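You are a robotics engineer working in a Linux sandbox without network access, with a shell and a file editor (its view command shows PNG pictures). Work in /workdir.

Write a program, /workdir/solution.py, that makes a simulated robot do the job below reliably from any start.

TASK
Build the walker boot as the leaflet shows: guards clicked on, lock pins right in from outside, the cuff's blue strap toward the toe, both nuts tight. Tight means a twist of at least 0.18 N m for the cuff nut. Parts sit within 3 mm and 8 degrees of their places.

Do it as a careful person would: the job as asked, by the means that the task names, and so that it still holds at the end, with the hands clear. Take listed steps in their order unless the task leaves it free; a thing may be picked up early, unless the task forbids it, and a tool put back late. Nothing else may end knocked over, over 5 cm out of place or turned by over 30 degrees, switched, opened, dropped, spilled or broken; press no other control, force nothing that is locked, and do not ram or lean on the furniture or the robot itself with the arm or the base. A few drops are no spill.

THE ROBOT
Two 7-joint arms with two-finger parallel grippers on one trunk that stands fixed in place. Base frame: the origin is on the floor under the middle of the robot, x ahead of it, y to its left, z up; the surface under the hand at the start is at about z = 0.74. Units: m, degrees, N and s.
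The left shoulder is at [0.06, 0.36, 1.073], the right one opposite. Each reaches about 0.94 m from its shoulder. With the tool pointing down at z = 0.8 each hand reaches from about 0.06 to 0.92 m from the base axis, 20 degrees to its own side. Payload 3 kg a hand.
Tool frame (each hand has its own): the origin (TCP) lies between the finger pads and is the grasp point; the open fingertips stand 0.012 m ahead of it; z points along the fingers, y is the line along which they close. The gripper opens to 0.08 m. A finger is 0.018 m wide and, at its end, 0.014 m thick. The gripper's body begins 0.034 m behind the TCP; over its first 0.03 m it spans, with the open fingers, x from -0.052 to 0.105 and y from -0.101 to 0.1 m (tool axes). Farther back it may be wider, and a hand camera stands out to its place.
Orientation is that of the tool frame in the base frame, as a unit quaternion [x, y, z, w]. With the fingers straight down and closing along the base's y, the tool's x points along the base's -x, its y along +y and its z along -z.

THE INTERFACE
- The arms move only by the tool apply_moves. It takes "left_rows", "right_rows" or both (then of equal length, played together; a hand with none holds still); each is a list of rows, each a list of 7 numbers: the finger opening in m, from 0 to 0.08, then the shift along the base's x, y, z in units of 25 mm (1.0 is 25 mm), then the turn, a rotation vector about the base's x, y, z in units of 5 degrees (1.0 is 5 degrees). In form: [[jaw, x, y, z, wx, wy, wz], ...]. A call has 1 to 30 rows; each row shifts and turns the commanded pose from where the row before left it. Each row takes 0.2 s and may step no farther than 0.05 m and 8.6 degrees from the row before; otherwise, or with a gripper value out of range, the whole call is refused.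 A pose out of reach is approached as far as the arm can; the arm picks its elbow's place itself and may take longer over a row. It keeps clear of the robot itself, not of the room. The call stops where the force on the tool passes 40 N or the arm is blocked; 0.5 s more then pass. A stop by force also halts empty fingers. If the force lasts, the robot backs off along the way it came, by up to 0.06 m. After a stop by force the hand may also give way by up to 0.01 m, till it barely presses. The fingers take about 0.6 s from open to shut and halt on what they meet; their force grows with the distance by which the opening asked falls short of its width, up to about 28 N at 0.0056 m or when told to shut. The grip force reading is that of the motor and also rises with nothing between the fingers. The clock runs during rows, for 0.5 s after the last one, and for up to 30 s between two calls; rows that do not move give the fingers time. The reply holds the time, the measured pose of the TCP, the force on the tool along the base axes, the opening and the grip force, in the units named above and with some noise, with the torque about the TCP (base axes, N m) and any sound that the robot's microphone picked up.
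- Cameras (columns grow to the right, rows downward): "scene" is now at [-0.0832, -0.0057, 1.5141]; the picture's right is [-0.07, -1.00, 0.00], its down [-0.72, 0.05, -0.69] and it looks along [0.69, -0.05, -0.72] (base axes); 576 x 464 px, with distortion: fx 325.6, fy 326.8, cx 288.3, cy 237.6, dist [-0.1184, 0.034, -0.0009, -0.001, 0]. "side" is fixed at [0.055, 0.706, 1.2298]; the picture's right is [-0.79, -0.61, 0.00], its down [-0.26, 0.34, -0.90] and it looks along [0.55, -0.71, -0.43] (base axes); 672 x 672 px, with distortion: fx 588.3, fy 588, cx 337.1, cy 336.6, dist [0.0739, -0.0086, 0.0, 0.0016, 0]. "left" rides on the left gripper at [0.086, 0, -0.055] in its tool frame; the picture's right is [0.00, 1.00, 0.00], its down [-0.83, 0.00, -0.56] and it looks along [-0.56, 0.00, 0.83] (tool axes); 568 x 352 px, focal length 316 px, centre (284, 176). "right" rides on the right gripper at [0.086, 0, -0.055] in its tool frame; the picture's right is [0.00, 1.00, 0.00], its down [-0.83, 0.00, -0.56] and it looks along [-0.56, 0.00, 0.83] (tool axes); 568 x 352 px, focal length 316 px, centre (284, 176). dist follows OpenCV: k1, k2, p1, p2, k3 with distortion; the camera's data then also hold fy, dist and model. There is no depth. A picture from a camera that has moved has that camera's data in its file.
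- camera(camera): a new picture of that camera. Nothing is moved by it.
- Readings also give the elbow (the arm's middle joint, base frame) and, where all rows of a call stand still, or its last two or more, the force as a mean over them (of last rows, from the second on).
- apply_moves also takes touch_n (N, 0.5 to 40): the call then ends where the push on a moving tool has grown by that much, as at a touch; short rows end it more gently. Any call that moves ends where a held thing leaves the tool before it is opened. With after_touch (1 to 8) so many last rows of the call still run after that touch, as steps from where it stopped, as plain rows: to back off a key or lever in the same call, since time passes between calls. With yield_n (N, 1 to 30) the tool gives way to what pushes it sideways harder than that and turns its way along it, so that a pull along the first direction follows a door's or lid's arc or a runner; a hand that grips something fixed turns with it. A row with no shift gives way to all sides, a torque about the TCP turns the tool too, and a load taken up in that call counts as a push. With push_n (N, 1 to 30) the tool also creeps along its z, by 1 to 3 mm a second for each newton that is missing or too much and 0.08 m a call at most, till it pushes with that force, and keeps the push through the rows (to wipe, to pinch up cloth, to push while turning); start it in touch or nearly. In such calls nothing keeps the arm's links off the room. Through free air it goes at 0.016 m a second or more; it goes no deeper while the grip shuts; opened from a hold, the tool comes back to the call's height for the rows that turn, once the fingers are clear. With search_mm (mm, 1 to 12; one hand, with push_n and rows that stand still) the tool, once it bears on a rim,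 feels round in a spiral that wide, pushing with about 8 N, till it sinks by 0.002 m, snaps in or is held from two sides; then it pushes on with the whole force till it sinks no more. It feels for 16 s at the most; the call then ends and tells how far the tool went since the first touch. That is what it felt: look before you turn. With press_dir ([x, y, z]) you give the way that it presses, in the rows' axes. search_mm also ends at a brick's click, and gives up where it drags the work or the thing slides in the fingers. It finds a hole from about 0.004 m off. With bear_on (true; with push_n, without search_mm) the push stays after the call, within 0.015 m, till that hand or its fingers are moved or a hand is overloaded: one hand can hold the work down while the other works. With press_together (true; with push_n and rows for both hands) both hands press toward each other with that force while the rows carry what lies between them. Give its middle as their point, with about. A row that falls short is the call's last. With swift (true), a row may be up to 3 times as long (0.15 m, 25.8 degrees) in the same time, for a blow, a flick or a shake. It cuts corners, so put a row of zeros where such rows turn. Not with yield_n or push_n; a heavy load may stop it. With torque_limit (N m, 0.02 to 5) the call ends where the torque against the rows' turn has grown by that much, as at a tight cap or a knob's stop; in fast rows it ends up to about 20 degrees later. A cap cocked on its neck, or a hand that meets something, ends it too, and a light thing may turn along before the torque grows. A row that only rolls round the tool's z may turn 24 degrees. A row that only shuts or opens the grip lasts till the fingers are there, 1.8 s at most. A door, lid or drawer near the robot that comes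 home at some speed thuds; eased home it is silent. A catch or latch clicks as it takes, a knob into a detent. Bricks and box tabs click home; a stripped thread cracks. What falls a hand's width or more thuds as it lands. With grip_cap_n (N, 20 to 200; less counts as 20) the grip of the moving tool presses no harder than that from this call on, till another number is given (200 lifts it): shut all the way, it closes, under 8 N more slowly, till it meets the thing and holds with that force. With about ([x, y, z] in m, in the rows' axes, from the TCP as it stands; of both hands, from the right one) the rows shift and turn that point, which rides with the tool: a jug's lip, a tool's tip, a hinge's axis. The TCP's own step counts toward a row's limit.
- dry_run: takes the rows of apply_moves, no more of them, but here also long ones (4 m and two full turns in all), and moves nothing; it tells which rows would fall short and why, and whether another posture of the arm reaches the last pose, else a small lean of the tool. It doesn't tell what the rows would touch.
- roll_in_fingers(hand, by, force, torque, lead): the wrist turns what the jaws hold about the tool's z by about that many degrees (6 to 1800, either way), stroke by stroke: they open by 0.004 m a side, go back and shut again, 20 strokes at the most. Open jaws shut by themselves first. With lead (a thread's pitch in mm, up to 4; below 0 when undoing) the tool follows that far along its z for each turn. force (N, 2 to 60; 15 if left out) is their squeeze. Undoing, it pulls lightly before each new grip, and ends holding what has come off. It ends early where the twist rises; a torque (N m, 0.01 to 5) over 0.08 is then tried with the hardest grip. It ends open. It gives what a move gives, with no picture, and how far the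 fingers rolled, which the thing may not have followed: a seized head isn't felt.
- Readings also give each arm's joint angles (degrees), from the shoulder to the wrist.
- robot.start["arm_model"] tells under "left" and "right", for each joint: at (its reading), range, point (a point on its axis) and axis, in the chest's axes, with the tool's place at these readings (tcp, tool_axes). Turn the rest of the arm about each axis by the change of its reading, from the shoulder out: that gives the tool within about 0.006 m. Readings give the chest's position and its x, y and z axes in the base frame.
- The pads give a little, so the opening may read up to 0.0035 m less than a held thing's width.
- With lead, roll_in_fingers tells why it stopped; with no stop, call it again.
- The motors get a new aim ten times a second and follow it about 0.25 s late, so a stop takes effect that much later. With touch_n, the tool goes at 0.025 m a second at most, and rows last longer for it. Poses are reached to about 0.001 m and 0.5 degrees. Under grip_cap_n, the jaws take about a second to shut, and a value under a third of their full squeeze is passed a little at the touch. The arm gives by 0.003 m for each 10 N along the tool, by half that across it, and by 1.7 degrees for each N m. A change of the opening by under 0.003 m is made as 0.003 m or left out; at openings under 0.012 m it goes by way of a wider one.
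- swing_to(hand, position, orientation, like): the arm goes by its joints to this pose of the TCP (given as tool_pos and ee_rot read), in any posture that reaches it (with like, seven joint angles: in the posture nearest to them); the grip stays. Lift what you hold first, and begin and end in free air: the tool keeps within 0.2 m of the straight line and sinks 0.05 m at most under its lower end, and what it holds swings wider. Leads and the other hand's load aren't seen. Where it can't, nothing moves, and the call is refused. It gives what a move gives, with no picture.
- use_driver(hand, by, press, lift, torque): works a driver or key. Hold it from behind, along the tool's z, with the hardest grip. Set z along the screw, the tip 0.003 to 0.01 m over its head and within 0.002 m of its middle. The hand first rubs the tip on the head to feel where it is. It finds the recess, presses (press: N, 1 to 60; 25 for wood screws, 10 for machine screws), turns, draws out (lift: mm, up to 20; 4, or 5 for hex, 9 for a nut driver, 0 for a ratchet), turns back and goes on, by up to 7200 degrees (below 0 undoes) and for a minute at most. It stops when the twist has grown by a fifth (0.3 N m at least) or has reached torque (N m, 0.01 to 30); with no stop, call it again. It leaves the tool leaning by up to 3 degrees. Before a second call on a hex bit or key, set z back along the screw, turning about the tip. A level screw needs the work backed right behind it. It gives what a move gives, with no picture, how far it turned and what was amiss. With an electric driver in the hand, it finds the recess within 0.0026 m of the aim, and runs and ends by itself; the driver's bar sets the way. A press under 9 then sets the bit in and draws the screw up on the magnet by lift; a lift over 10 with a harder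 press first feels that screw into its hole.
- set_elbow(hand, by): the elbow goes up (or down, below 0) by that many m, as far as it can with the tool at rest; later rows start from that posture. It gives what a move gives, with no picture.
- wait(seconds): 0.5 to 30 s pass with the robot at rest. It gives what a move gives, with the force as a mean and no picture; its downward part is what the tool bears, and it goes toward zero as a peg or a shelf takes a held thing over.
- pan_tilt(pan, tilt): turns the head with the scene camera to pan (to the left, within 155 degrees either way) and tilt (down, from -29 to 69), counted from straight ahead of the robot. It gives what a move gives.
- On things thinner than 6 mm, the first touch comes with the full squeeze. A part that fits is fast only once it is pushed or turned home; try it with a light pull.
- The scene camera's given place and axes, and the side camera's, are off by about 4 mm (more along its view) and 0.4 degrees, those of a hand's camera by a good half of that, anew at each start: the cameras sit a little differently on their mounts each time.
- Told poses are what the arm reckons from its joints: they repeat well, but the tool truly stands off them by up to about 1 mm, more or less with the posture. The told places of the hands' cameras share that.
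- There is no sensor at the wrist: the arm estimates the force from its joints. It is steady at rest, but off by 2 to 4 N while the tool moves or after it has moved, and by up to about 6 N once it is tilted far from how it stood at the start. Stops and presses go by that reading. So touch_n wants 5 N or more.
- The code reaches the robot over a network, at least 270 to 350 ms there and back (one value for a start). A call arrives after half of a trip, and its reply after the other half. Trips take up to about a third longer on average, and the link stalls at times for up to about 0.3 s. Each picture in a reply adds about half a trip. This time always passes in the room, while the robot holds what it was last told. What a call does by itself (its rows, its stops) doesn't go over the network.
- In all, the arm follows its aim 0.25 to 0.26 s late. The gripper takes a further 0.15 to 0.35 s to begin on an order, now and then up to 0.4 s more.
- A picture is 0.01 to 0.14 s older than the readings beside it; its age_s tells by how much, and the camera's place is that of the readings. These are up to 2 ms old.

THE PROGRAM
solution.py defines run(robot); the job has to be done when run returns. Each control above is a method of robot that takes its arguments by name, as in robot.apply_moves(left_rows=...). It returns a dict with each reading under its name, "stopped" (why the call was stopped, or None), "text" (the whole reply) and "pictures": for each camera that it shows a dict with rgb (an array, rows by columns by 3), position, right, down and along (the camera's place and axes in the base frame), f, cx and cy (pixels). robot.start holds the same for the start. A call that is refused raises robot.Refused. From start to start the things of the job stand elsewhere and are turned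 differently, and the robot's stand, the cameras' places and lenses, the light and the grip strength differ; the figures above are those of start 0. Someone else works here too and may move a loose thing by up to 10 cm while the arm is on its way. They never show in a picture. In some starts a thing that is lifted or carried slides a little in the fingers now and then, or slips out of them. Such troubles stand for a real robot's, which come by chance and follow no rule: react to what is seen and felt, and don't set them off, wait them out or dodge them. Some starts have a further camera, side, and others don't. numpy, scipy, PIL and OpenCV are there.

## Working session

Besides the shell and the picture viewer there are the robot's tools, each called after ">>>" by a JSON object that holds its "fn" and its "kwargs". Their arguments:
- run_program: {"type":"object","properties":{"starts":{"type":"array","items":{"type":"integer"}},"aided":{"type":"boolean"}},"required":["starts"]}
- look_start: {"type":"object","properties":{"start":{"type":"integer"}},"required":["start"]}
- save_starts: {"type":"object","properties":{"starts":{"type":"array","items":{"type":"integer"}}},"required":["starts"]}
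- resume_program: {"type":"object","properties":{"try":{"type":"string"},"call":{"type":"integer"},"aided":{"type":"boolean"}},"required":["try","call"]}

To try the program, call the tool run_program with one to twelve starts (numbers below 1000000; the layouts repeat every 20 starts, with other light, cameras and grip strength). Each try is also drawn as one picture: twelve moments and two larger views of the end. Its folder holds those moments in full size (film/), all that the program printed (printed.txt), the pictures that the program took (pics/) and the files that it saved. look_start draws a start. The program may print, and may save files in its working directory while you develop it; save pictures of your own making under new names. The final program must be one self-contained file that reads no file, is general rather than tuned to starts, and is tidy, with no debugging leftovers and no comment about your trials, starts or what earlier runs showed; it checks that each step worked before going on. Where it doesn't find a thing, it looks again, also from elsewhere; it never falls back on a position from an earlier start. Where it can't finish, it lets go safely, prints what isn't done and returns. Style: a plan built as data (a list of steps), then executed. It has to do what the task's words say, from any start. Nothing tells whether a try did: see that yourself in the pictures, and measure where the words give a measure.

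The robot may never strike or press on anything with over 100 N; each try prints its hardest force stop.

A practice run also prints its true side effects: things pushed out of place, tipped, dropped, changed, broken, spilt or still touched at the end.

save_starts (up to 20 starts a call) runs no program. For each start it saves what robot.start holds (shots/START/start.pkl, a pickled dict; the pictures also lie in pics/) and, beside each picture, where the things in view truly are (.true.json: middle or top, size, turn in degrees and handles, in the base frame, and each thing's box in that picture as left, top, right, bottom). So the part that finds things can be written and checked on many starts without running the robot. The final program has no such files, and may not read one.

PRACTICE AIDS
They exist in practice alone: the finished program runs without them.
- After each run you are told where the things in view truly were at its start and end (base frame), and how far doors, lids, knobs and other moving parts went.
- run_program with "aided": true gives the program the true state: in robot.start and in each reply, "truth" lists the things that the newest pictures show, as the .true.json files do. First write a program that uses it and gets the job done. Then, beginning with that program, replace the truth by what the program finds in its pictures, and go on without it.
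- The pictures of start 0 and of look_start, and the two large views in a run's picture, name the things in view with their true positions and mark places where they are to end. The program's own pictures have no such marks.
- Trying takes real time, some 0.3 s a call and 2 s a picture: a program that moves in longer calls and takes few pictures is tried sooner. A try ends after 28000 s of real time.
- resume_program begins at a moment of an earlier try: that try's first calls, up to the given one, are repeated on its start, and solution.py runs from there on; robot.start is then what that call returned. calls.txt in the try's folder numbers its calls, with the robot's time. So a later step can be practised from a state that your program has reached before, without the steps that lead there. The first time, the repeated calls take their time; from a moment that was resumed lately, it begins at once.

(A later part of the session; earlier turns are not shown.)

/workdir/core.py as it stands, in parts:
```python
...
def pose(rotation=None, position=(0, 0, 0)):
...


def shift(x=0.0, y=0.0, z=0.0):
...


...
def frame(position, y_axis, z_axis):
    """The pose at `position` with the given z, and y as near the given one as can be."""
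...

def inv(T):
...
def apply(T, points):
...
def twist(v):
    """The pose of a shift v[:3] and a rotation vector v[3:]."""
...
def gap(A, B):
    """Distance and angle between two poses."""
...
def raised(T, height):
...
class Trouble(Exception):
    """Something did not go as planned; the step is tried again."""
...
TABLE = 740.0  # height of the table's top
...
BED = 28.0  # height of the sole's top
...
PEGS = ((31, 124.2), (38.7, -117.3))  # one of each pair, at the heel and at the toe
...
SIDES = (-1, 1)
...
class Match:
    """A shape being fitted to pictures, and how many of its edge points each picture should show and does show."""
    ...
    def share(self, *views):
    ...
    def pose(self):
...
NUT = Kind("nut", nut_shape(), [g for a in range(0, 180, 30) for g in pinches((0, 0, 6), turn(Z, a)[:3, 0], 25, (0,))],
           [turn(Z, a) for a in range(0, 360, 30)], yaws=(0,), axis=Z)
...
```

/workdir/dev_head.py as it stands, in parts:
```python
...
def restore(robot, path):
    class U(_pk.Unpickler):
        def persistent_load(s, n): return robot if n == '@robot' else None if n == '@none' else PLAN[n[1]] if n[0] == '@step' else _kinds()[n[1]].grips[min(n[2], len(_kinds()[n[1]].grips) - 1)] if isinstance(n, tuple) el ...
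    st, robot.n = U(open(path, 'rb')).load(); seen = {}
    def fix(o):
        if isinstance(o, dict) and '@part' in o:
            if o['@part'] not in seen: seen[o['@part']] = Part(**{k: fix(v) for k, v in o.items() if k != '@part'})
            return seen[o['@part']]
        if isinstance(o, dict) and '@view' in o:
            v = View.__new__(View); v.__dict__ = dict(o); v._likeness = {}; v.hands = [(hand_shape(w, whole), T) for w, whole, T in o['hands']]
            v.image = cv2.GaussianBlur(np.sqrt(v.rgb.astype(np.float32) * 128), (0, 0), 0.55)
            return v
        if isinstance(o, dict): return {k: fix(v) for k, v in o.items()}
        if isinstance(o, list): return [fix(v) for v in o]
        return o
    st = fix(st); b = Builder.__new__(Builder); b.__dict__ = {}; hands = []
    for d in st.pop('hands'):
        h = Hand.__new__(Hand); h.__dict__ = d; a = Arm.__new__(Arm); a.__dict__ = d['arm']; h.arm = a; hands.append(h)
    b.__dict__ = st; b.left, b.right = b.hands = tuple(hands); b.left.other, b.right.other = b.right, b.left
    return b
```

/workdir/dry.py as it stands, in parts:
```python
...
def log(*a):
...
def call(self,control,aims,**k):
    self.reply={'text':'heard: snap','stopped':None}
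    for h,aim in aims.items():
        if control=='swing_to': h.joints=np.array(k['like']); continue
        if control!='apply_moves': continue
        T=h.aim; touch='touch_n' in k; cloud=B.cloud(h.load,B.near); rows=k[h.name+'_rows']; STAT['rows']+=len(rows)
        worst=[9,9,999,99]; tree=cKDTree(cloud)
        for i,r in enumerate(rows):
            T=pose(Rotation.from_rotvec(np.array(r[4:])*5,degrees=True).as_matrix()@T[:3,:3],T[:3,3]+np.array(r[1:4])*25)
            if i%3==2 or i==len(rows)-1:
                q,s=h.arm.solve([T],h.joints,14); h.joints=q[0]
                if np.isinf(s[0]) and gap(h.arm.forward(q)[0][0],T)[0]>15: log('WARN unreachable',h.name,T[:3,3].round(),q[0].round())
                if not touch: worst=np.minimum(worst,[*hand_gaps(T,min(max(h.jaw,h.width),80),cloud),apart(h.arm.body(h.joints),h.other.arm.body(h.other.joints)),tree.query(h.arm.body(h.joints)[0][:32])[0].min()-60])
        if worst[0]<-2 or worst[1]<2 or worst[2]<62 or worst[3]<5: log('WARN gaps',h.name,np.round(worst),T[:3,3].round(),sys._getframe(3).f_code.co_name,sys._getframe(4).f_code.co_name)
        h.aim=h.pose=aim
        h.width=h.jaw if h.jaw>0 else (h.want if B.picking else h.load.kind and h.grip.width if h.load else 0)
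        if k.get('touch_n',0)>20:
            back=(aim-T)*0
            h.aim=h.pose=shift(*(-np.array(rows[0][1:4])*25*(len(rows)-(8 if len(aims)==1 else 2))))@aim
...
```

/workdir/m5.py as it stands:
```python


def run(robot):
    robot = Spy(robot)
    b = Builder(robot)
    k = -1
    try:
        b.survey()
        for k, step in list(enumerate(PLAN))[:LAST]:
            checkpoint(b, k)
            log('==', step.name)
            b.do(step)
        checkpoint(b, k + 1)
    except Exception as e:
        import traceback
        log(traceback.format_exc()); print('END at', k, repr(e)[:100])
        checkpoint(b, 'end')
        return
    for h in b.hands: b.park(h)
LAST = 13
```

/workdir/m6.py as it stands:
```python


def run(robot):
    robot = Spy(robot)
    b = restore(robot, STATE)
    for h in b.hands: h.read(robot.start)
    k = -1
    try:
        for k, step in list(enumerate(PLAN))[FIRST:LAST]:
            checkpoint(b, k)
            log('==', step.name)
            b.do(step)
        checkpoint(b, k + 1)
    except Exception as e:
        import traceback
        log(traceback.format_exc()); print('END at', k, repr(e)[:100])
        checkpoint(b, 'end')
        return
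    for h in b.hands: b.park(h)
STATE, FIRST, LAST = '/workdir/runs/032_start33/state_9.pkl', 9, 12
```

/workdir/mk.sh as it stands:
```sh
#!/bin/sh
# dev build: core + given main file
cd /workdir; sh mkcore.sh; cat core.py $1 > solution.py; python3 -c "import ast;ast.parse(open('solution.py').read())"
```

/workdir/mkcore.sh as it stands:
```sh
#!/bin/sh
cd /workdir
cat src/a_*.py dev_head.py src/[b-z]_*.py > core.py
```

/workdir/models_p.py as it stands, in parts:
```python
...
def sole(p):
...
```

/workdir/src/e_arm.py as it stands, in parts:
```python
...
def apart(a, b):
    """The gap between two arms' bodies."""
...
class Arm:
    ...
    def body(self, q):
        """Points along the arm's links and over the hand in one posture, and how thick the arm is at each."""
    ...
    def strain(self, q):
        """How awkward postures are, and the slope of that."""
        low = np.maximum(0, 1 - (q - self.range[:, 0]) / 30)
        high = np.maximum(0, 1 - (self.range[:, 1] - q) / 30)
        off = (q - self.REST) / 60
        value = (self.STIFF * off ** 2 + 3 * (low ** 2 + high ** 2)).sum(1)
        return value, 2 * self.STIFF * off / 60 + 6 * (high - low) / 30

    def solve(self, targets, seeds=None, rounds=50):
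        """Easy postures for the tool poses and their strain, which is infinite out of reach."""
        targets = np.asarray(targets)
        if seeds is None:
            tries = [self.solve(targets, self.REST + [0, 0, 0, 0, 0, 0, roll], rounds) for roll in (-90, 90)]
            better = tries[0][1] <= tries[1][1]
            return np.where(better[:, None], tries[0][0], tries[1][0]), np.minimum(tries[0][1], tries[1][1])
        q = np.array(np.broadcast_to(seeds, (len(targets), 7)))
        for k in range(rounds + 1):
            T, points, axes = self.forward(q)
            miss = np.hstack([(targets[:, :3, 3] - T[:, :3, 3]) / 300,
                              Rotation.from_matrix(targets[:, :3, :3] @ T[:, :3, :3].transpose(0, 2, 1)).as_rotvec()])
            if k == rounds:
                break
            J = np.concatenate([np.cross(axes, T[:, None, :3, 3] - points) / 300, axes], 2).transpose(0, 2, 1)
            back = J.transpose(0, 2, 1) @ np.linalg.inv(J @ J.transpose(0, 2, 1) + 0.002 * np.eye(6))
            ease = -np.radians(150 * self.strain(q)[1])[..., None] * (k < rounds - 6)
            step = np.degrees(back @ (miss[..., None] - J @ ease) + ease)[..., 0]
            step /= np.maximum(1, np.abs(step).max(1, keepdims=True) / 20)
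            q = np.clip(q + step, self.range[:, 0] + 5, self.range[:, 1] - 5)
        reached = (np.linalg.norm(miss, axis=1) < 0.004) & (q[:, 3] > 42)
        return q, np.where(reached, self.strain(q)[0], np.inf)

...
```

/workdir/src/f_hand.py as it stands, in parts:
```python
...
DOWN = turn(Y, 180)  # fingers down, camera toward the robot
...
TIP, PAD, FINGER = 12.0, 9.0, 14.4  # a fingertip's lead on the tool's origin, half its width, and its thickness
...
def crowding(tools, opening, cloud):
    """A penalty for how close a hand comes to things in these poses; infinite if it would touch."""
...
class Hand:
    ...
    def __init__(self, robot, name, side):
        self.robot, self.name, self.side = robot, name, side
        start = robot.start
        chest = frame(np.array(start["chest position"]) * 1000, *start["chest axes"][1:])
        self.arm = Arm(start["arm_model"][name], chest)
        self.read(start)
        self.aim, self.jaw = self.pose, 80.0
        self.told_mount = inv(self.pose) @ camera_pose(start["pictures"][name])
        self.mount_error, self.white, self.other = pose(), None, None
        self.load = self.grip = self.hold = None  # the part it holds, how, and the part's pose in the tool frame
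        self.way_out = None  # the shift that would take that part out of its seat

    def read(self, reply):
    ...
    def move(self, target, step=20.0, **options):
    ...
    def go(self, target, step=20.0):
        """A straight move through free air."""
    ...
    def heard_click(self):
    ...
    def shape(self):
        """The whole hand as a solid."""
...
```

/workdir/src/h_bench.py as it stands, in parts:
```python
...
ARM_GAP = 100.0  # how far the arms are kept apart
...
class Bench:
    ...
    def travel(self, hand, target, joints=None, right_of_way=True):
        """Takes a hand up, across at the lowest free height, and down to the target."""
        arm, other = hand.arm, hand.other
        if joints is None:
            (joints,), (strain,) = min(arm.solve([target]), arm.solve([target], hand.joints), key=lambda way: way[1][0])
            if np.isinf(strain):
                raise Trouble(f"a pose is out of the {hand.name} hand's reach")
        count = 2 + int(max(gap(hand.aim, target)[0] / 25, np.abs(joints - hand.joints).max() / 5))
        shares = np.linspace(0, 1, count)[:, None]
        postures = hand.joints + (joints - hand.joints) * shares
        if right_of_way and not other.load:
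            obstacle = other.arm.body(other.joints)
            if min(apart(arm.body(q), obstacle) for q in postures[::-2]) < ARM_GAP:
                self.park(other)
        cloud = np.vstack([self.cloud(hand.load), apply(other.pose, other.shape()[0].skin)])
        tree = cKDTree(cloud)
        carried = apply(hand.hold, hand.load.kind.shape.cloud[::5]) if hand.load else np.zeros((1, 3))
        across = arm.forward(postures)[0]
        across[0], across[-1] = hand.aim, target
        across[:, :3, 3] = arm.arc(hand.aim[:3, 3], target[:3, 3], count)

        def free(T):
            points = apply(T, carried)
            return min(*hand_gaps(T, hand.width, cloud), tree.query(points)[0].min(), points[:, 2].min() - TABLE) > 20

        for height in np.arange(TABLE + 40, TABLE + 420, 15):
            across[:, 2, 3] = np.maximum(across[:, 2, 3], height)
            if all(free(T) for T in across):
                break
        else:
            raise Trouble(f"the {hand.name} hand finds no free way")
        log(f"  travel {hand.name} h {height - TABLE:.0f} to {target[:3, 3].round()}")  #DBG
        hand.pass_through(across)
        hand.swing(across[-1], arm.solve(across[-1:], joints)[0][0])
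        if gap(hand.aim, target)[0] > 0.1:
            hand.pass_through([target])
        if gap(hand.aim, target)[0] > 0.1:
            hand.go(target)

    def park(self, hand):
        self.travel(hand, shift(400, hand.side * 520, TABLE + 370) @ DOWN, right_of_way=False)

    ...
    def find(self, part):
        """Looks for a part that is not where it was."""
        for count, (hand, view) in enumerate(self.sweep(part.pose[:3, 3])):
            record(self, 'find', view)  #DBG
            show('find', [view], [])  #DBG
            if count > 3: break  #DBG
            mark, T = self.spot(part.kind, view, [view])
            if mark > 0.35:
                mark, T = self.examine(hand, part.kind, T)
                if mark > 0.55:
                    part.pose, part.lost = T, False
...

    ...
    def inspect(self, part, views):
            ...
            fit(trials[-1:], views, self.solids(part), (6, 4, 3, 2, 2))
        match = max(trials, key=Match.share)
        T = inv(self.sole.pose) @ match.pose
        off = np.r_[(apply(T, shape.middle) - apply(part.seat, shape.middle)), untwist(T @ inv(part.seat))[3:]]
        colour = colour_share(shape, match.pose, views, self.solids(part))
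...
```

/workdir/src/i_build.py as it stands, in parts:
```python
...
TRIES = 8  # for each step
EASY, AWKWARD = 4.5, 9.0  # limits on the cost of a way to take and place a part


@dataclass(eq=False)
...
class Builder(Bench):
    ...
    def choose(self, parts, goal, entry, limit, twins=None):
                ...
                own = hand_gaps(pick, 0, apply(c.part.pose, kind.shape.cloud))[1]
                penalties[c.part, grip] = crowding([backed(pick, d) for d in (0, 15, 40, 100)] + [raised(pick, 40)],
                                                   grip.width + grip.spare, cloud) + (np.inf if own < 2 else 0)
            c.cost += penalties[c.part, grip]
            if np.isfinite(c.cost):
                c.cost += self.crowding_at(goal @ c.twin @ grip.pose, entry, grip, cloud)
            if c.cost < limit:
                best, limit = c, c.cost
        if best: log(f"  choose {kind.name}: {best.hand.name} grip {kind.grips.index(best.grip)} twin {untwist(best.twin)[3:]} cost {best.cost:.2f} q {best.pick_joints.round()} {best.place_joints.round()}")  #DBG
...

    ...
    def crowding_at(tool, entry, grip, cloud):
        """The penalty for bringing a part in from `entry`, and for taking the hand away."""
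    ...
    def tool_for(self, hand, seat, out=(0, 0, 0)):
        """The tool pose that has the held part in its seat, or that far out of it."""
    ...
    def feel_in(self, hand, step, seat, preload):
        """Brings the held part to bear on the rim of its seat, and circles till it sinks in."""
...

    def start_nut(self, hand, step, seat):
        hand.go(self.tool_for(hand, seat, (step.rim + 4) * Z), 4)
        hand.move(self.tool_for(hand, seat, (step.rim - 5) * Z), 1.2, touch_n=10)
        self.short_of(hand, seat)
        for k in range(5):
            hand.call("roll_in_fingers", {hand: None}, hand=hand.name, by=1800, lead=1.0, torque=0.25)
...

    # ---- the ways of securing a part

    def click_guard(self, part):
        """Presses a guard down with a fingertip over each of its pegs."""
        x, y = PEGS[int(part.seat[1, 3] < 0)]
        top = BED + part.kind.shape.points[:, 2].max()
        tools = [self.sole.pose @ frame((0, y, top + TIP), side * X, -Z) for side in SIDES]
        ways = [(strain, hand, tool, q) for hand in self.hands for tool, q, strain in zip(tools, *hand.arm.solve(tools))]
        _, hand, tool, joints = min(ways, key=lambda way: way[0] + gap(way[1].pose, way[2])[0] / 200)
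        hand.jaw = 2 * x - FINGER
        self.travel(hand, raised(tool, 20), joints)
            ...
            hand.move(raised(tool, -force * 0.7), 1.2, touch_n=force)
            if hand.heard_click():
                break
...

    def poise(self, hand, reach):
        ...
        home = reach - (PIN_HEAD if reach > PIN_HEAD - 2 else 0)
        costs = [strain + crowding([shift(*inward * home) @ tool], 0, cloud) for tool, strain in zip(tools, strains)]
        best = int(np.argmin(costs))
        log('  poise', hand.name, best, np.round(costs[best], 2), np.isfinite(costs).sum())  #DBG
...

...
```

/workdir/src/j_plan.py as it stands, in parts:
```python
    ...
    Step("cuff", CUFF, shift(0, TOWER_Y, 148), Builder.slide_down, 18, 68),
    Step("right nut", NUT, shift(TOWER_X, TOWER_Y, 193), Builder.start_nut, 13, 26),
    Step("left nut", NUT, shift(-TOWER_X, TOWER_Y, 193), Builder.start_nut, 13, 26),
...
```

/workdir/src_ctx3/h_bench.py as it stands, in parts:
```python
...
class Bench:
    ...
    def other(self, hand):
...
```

```bash
cd /workdir
python3 - <<'EOF'
import re
p='src/i_build.py'; s=open(p).read()
a=s.index("    def start_nut("); b=s.index("    # ---- the ways of securing")
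s=s[:a]+'''    def start_nut(self, hand, step, seat):
        self.feel_in(hand, step, seat, 3.5)
        hand.move(self.tool_for(hand, seat, Z), 1.2, touch_n=7)

'''+s[b:]
s=s.replace('''    def click_guard(self, part):
        """Presses a guard down with a fingertip over each of its pegs."""
        x, y = PEGS[int(part.seat[1, 3] < 0)]
        top = BED + part.kind.shape.points[:, 2].max()
        tools = [self.sole.pose @ frame((0, y, top + TIP), side * X, -Z) for side in SIDES]
        ways = [(strain, hand, tool, q) for hand in self.hands for tool, q, strain in zip(tools, *hand.arm.solve(tools))]
        _, hand, tool, joints = min(ways, key=lambda way: way[0] + gap(way[1].pose, way[2])[0] / 200)
''','''    def nearest(self, tools):
        """The hand that gets to one of the tool poses most easily, that pose, and the arm's posture there."""
        ways = [(strain, hand, tool, q) for hand in self.hands for tool, q, strain in zip(tools, *hand.arm.solve(tools))]
        return min(ways, key=lambda way: way[0] + gap(way[1].pose, way[2])[0] / 200)[1:]

    def click_guard(self, part):
        """Presses a guard down with a fingertip over each of its pegs."""
        x, y = PEGS[int(part.seat[1, 3] < 0)]
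        top = BED + part.kind.shape.points[:, 2].max()
        hand, tool, joints = self.nearest([self.sole.pose @ frame((0, y, top + TIP), side * X, -Z) for side in SIDES])
''')
s=s.replace("if hand.heard_click():","if hand.reply.get(\"heard\"):")
s=s.rstrip('\n')+'''

    def tighten(self, part):
        """Runs a nut down its stud and turns it till it holds the twist."""
        seat = self.sole.pose @ part.seat
        hand, tool, joints = self.nearest([seat @ grip.pose for grip in NUT.grips])
        self.park(hand.other)
        hand.jaw = 40.0
        self.travel(hand, raised(tool, part.out + 20), joints)
        hand.go(raised(tool, max(0.0, part.out) + 1), 5)

        def holds(by, torque):
            height = max(hand.aim[2, 3], tool[2, 3] + 1)
            hand.go(pose(hand.aim[:3, :3], (*tool[:2, 3], height)))
            stop = hand.call("roll_in_fingers", {hand: None}, hand=hand.name, by=by, lead=PITCH, torque=torque)
            hand.jaw = hand.width
            return "twist" in (stop or "")

        tight = any(holds(1080, TWIST) for _ in range(5)) and any(holds(360, torque) for torque in (FIRM_TWIST, TWIST))
        hand.go(raised(hand.aim, 25), 5)
        hand.jaw = 80.0
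        hand.go(raised(hand.aim, 45))
        if not tight:
            raise Trouble("the nut does not get tight")


'''
s=s.replace('''EASY, AWKWARD = 4.5, 9.0  # limits on the cost of a way to take and place a part
''','''EASY, AWKWARD = 4.5, 9.0  # limits on the cost of a way to take and place a part
PITCH, TWIST, FIRM_TWIST = 1.0, 0.23, 0.28  # of the nuts, in mm and N m
''')
s=s.replace('''                penalties[c.part, grip] = crowding(''','''                penalties[c.part, grip] = crowding(''')
s=s.replace('''            if np.isfinite(c.cost):
                c.cost += self.crowding_at(goal @ c.twin @ grip.pose, entry, grip, cloud)
''','''            if np.isfinite(c.cost):
                c.cost += self.crowding_at(goal @ c.twin @ grip.pose, entry, grip, cloud)
                c.cost += max(0.0, ARM_GAP - apart(c.hand.arm.body(c.pick_joints), c.hand.other.parked_body)) / 5
''')
open(p,'w').write(s)

p='src/j_plan.py'; s=open(p).read()
s=s.replace("Builder.start_nut, 13, 26)","Builder.start_nut, 13, 26, Builder.tighten, 7)")
open(p,'w').write(s)

p='src/f_hand.py'; s=open(p).read()
s=re.sub(r'    def heard_click\(self\):\n.*\n\n','',s)
s=s.replace('''        self.read(start)
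        self.aim, self.jaw''','''        self.parked = shift(400, side * 520, TABLE + 370) @ DOWN
        self.parked_body = self.arm.body(self.arm.solve([self.parked])[0][0])
        self.read(start)
        self.aim, self.jaw''')
open(p,'w').write(s)

p='src/h_bench.py'; s=open(p).read()
s=s.replace('''        self.travel(hand, shift(400, hand.side * 520, TABLE + 370) @ DOWN, right_of_way=False)''','''        if max(gap(hand.aim, hand.parked)) > 5:
            self.travel(hand, hand.parked, right_of_way=False)''')
s=s.replace('''        match = max(trials, key=Match.share)
        T = inv(self.sole.pose) @ match.pose
''','''        # Where the pictures can't tell the depths apart, the part counts as standing at the worst of them.
        match = [trial for trial in trials if trial.share() > max(map(Match.share, trials)) - 0.04][-1]
        T = inv(self.sole.pose) @ match.pose
''')
open(p,'w').write(s)

p='src/e_arm.py'; s=open(p).read()
s=s.replace('''        value = (self.STIFF * off ** 2 + 3 * (low ** 2 + high ** 2)).sum(1)
''','''        stretch = np.maximum(0, 62 - q[:, 3]) / 20
        value = (self.STIFF * off ** 2 + 3 * (low ** 2 + high ** 2)).sum(1) + 6 * stretch ** 2
''').replace("(q[:, 3] > 42)","(q[:, 3] > 36)")
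open(p,'w').write(s)

p='dev_head.py'; s=open(p).read()
s=s.replace("    b.__dict__ = st; b.left","""    for h in hands:
        h.parked = shift(400, h.side * 520, TABLE + 370) @ DOWN; h.parked_body = h.arm.body(h.arm.solve([h.parked])[0][0])
    b.__dict__ = st; b.left""")
open(p,'w').write(s)
p='dry.py'; s=open(p).read()
s=s.replace("self.reply={'text':'heard: snap','stopped':None}","self.reply={'heard':'snap','stopped':None}\n    if control=='roll_in_fingers': return 'twist'")
open(p,'w').write(s)
EOF
sh mkcore.sh; export OMP_NUM_THREADS=1 OPENBLAS_NUM_THREADS=1; time python3 dry.py | cut -c1-170
```

```text
030_start21/state_0.pkl rows 2285 t 34
030_start22/state_0.pkl rows 2500 t 41
   long wedge: relay to (398.8,-77.9,740.0) yaw -110.3 tilt 0.0
   left upright: WARN unreachable left [337. 383. 886.] [ 12. -17.   1. 169. -55.  50. -32.]
   right lock pin: relay to (451.7,-65.0,749.0) yaw 69.7 tilt 0.0
   right lock pin: WARN unreachable left [318. 344. 845.] [-11. -10.   1. 169.  56.  43.  25.]
   right lock pin: WARN unreachable left [312. 346. 845.] [-13. -11.   2. 169.  56.  43.  27.]
030_start23/state_0.pkl rows 2621 t 52
   right lock pin: relay to (656.8,-251.6,757.0) yaw 92.3 tilt 0.0
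   right nut: relay to (520.3,-252.3,748.0) yaw -87.7 tilt 0.0
   right nut: !! TROUBLE the left hand finds no free way
030_start24/state_0.pkl rows 2305 t 35
030_start25/state_0.pkl rows 2193 t 33
   right lock pin: WARN no watch right [ 612. -163.  796.] [ 53.  64.  -3.  61. -40.  65. -11.]
030_start26/state_0.pkl rows 2196 t 33
   left lock pin: WARN no watch left [543.  33. 796.] [ 41.  60.   2.  65.  -8.  93. -63.]
030_start27/state_0.pkl rows 2450 t 34
   cushion: choose cushion: right grip 31 twin [0. 0. 0.] cost 3.60 q [  0.   8.   0. 151.  -2.   9.  -0.] [  18.   17.    4.  132.   10.   41. -147.]
   left lock pin: WARN no watch left [645. -86. 796.] [ 35.  44.  -2.  98. -47.  54.   4.]
030_start28/state_0.pkl rows 2330 t 34
   left lock pin: WARN no watch left [612. -45. 796.] [ 39.  45.  -1.  94. -41.  61.   9.]
030_start29/state_0.pkl rows 2404 t 32
   left lock pin: WARN no watch left [641. -77. 796.] [ 35.  41.  -3. 104. -56.  45.   0.]
   left lock pin: WARN gaps left [  9.   0. 460.  57.] [646. -64. 793.] travel poise
   left lock pin: WARN gaps left [  9.   0. 445.  47.] [644. -84. 793.] go poise
   right lock pin: WARN gaps left [  9.   0. 198.  57.] [645. -74. 793.] travel poise
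030_start30/state_0.pkl rows 2273 t 32
   right lock pin: WARN no watch right [595. -76. 796.] [ 48.  49.  -2.  89. -48.  53.  -3.]
031_start31/state_0.pkl rows 2428 t 35
   long wedge: WARN unreachable right [ 361. -427.  995.] [-27. -41.  -1. 169.  44.  53.  -7.]
   long wedge: WARN unreachable right [ 359. -427.  984.] [-31. -41.   3. 169.  52.  53.  -5.]
   long wedge: WARN unreachable right [ 356. -427.  973.] [-34. -42.   6. 169.  59.  53.  -2.]
   right lock pin: WARN gaps right [  6.   5. 130.   3.] [ 487. -222.  795.] let_go place
   right lock pin: choose lock pin: right grip 2 twin [30.  0.  0.] cost 3.35 q [ 58.  34.   6. 101.  -8.  61. -10.] [ 10.  19.  -3. 134.  34.  54.  9
031_start32/state_0.pkl rows 2493 t 33
   long wedge: choose long wedge: right grip 50 twin [0. 0. 0.] cost 7.40 q [ -9.  -5.  -2. 165. 103.   8.  58.] [11. 38.  2. 95.  8. 70. 18.]
   left lock pin: WARN no watch left [630. -86. 796.] [ 35.  40.  -2. 105. -55.  47.   3.]
031_start33/state_0.pkl rows 2276 t 32
   heel guard: relay to (653.8,-78.7,739.8) yaw -72.5 tilt 0.0
   right lock pin: WARN no watch right [728. -17. 796.] [ 40.  68.  -4.  53. -37.  69. -11.]
031_start34/state_0.pkl rows 2952 t 87
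   cushion: relay to (394.8,-374.2,748.0) yaw -149.9 tilt 0.0
   cushion: relay to (515.1,54.2,739.6) yaw 128.6 tilt 0.0
   cushion: relay to (387.6,65.8,739.6) yaw -89.9 tilt 0.0
   right lock pin: relay to (563.2,-251.4,757.0) yaw 91.2 tilt 0.0
real	5m6.323s
user	9m3.106s
sys	0m1.483s
```

```bash
cd /workdir && python3 - <<'EOF'
p='src/i_build.py'; s=open(p).read()
s=s.replace('''        costs = [strain + crowding([shift(*inward * home) @ tool], 0, cloud) for tool, strain in zip(tools, strains)]
''','''        way = [shift(*inward * home), pose(), *(shift(*(Z * height - inward * 20)) for height in (0, 30, 60, 100, 150))]
        costs = [strain + crowding([move @ tool for move in way], 0, cloud) if strain < AWKWARD else np.inf
                 for tool, strain in zip(tools, strains)]
''')
open(p,'w').write(s)
EOF
sh mkcore.sh; export OMP_NUM_THREADS=1 OPENBLAS_NUM_THREADS=1; python3 dry.py 3 9 -v > /tmp/d.txt; grep "right nut" /tmp/d.txt | head -22 | cut -c1-150; grep "WARN\|poise\|!!" /tmp/d.txt | cut -c1-150 | tail -14
```

```text
   right nut: choose nut: right grip 6 twin [  0.   0. -30.] cost 0.39 q [ 10.  27.   1. 114.  -1.  39. -81.] [ 19.  22.   2.  98.  -1.  60. -41.]
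   right nut: choose nut: right grip 6 twin [  0.   0. -30.] cost 0.47 q [  9.  37.   1.  97.  -1.  46. -81.] [ 19.  22.   2.  98.  -1.  60. -41.]
   right nut: choose nut: right grip 4 twin [0. 0. 0.] cost 0.34 q [ 11.  18.   1. 129.  -1.  33. -50.] [ 19.  22.   2.  98.  -1.  60. -41.]
   right nut: choose nut: right grip 4 twin [0. 0. 0.] cost 0.37 q [  4.  26.   0. 115.  -0.  39. -58.] [ 19.  22.   2.  98.  -1.  60. -41.]
   right nut: choose nut: right grip 4 twin [0. 0. 0.] cost 0.45 q [  4.  36.   0.  98.  -0.  46. -58.] [ 19.  22.   2.  98.  -1.  60. -41.]
   right nut: choose nut: right grip 4 twin [0. 0. 0.] cost 0.33 q [ 11.   9.   2. 143.  -1.  28. -49.] [ 19.  22.   2.  98.  -1.  60. -41.]
   right nut: choose nut: left grip 5 twin [0. 0. 0.] cost 1.02 q [ 16.  27.   1. 113.  -2.  40. -12.] [ 51.  58.   3.  65.  -3.  57. -63.]
   right nut: relay to (520.3,-252.3,748.0) yaw -87.7 tilt 0.0
   right nut: travel left h 250 to [659. 197. 866.]
   right nut: !! TROUBLE the left hand finds no free way
   right nut: travel left h 40 to [646. 177. 796.]
   right nut: travel left h 40 to [ 400.  520. 1110.]
   right nut: travel right h 40 to [ 400. -520. 1110.]
   right nut: travel left h 40 to [659. 197. 866.]
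   right nut: travel left h 250 to [ 520. -252.  796.]
   right nut: travel left h 250 to [ 400.  520. 1110.]
   right nut: travel right h 40 to [ 498. -241.  866.]
   right nut: travel right h 250 to [ 674. -130.  977.]
   right nut: travel left h 40 to [ 708.   59. 1134.]
   right nut: short [0.  0.  9.5]
   right nut: travel right h 235 to [ 674. -130.  971.]
   right nut: choose nut: right grip 0 twin [ 0.  0. 60.] cost 0.47 q [ 36.  37.   4.  96.  -3.  48. -48.] [ 10.   9.   1. 117.  -0.  54. -43.]
   left lock pin: poise left 13 1.3 17
   left lock pin: poise right 33 1.13 14
   right lock pin: poise right 32 0.91 22
   right lock pin: poise left 13 1.16 18
   right nut: !! TROUBLE the left hand finds no free way
   left lock pin: WARN no watch left [641. -77. 796.] [ 35.  41.  -3. 104. -56.  45.   0.]
   left lock pin: poise left 13 1.25 18
   left lock pin: poise right 33 0.97 15
   right lock pin: poise right 12 0.98 21
   right lock pin: poise left 13 1.26 18
```

```bash
cd /workdir && python3 - <<'EOF'
p='src/h_bench.py'; s=open(p).read()
old1=s[s.index("        if right_of_way and not other.load:\n            obstacle"):s.index("        tree = cKDTree(cloud)")]
s=s.replace(old1,'''        right_of_way = right_of_way and not other.load
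        cloud = self.cloud(hand.load)
        if not right_of_way:
            cloud = np.vstack([cloud, apply(other.pose, other.shape()[0].skin)])
''')
s=s.replace('''        log(f"  travel {hand.name} h''','''        if right_of_way:
            obstacle = other.arm.body(other.joints)
            if min(apart(arm.body(q), obstacle) for q in [joints, *arm.solve(across[::-2], postures[::-2], 15)[0]]) < ARM_GAP:
                self.park(other)
        log(f"  travel {hand.name} h''')
s=s.replace("            if count > 3: break  #DBG\n","            if count > 5: break  #DBG\n")
open(p,'w').write(s)
EOF
sh mkcore.sh; export OMP_NUM_THREADS=1 OPENBLAS_NUM_THREADS=1; python3 dry.py 3 14 | cut -c1-150; sh mk.sh m5.py
```

```text
030_start23/state_0.pkl rows 2536 t 44
   right lock pin: relay to (656.8,-251.6,757.0) yaw 92.3 tilt 0.0
   right nut: relay to (520.3,-252.3,748.0) yaw -87.7 tilt 0.0
031_start34/state_0.pkl rows 2947 t 89
   cushion: relay to (394.8,-374.2,748.0) yaw -149.9 tilt 0.0
   cushion: relay to (515.1,54.2,739.6) yaw 128.6 tilt 0.0
   cushion: relay to (387.6,65.8,739.6) yaw -89.9 tilt 0.0
   right lock pin: relay to (563.2,-251.4,757.0) yaw 91.2 tilt 0.0
```

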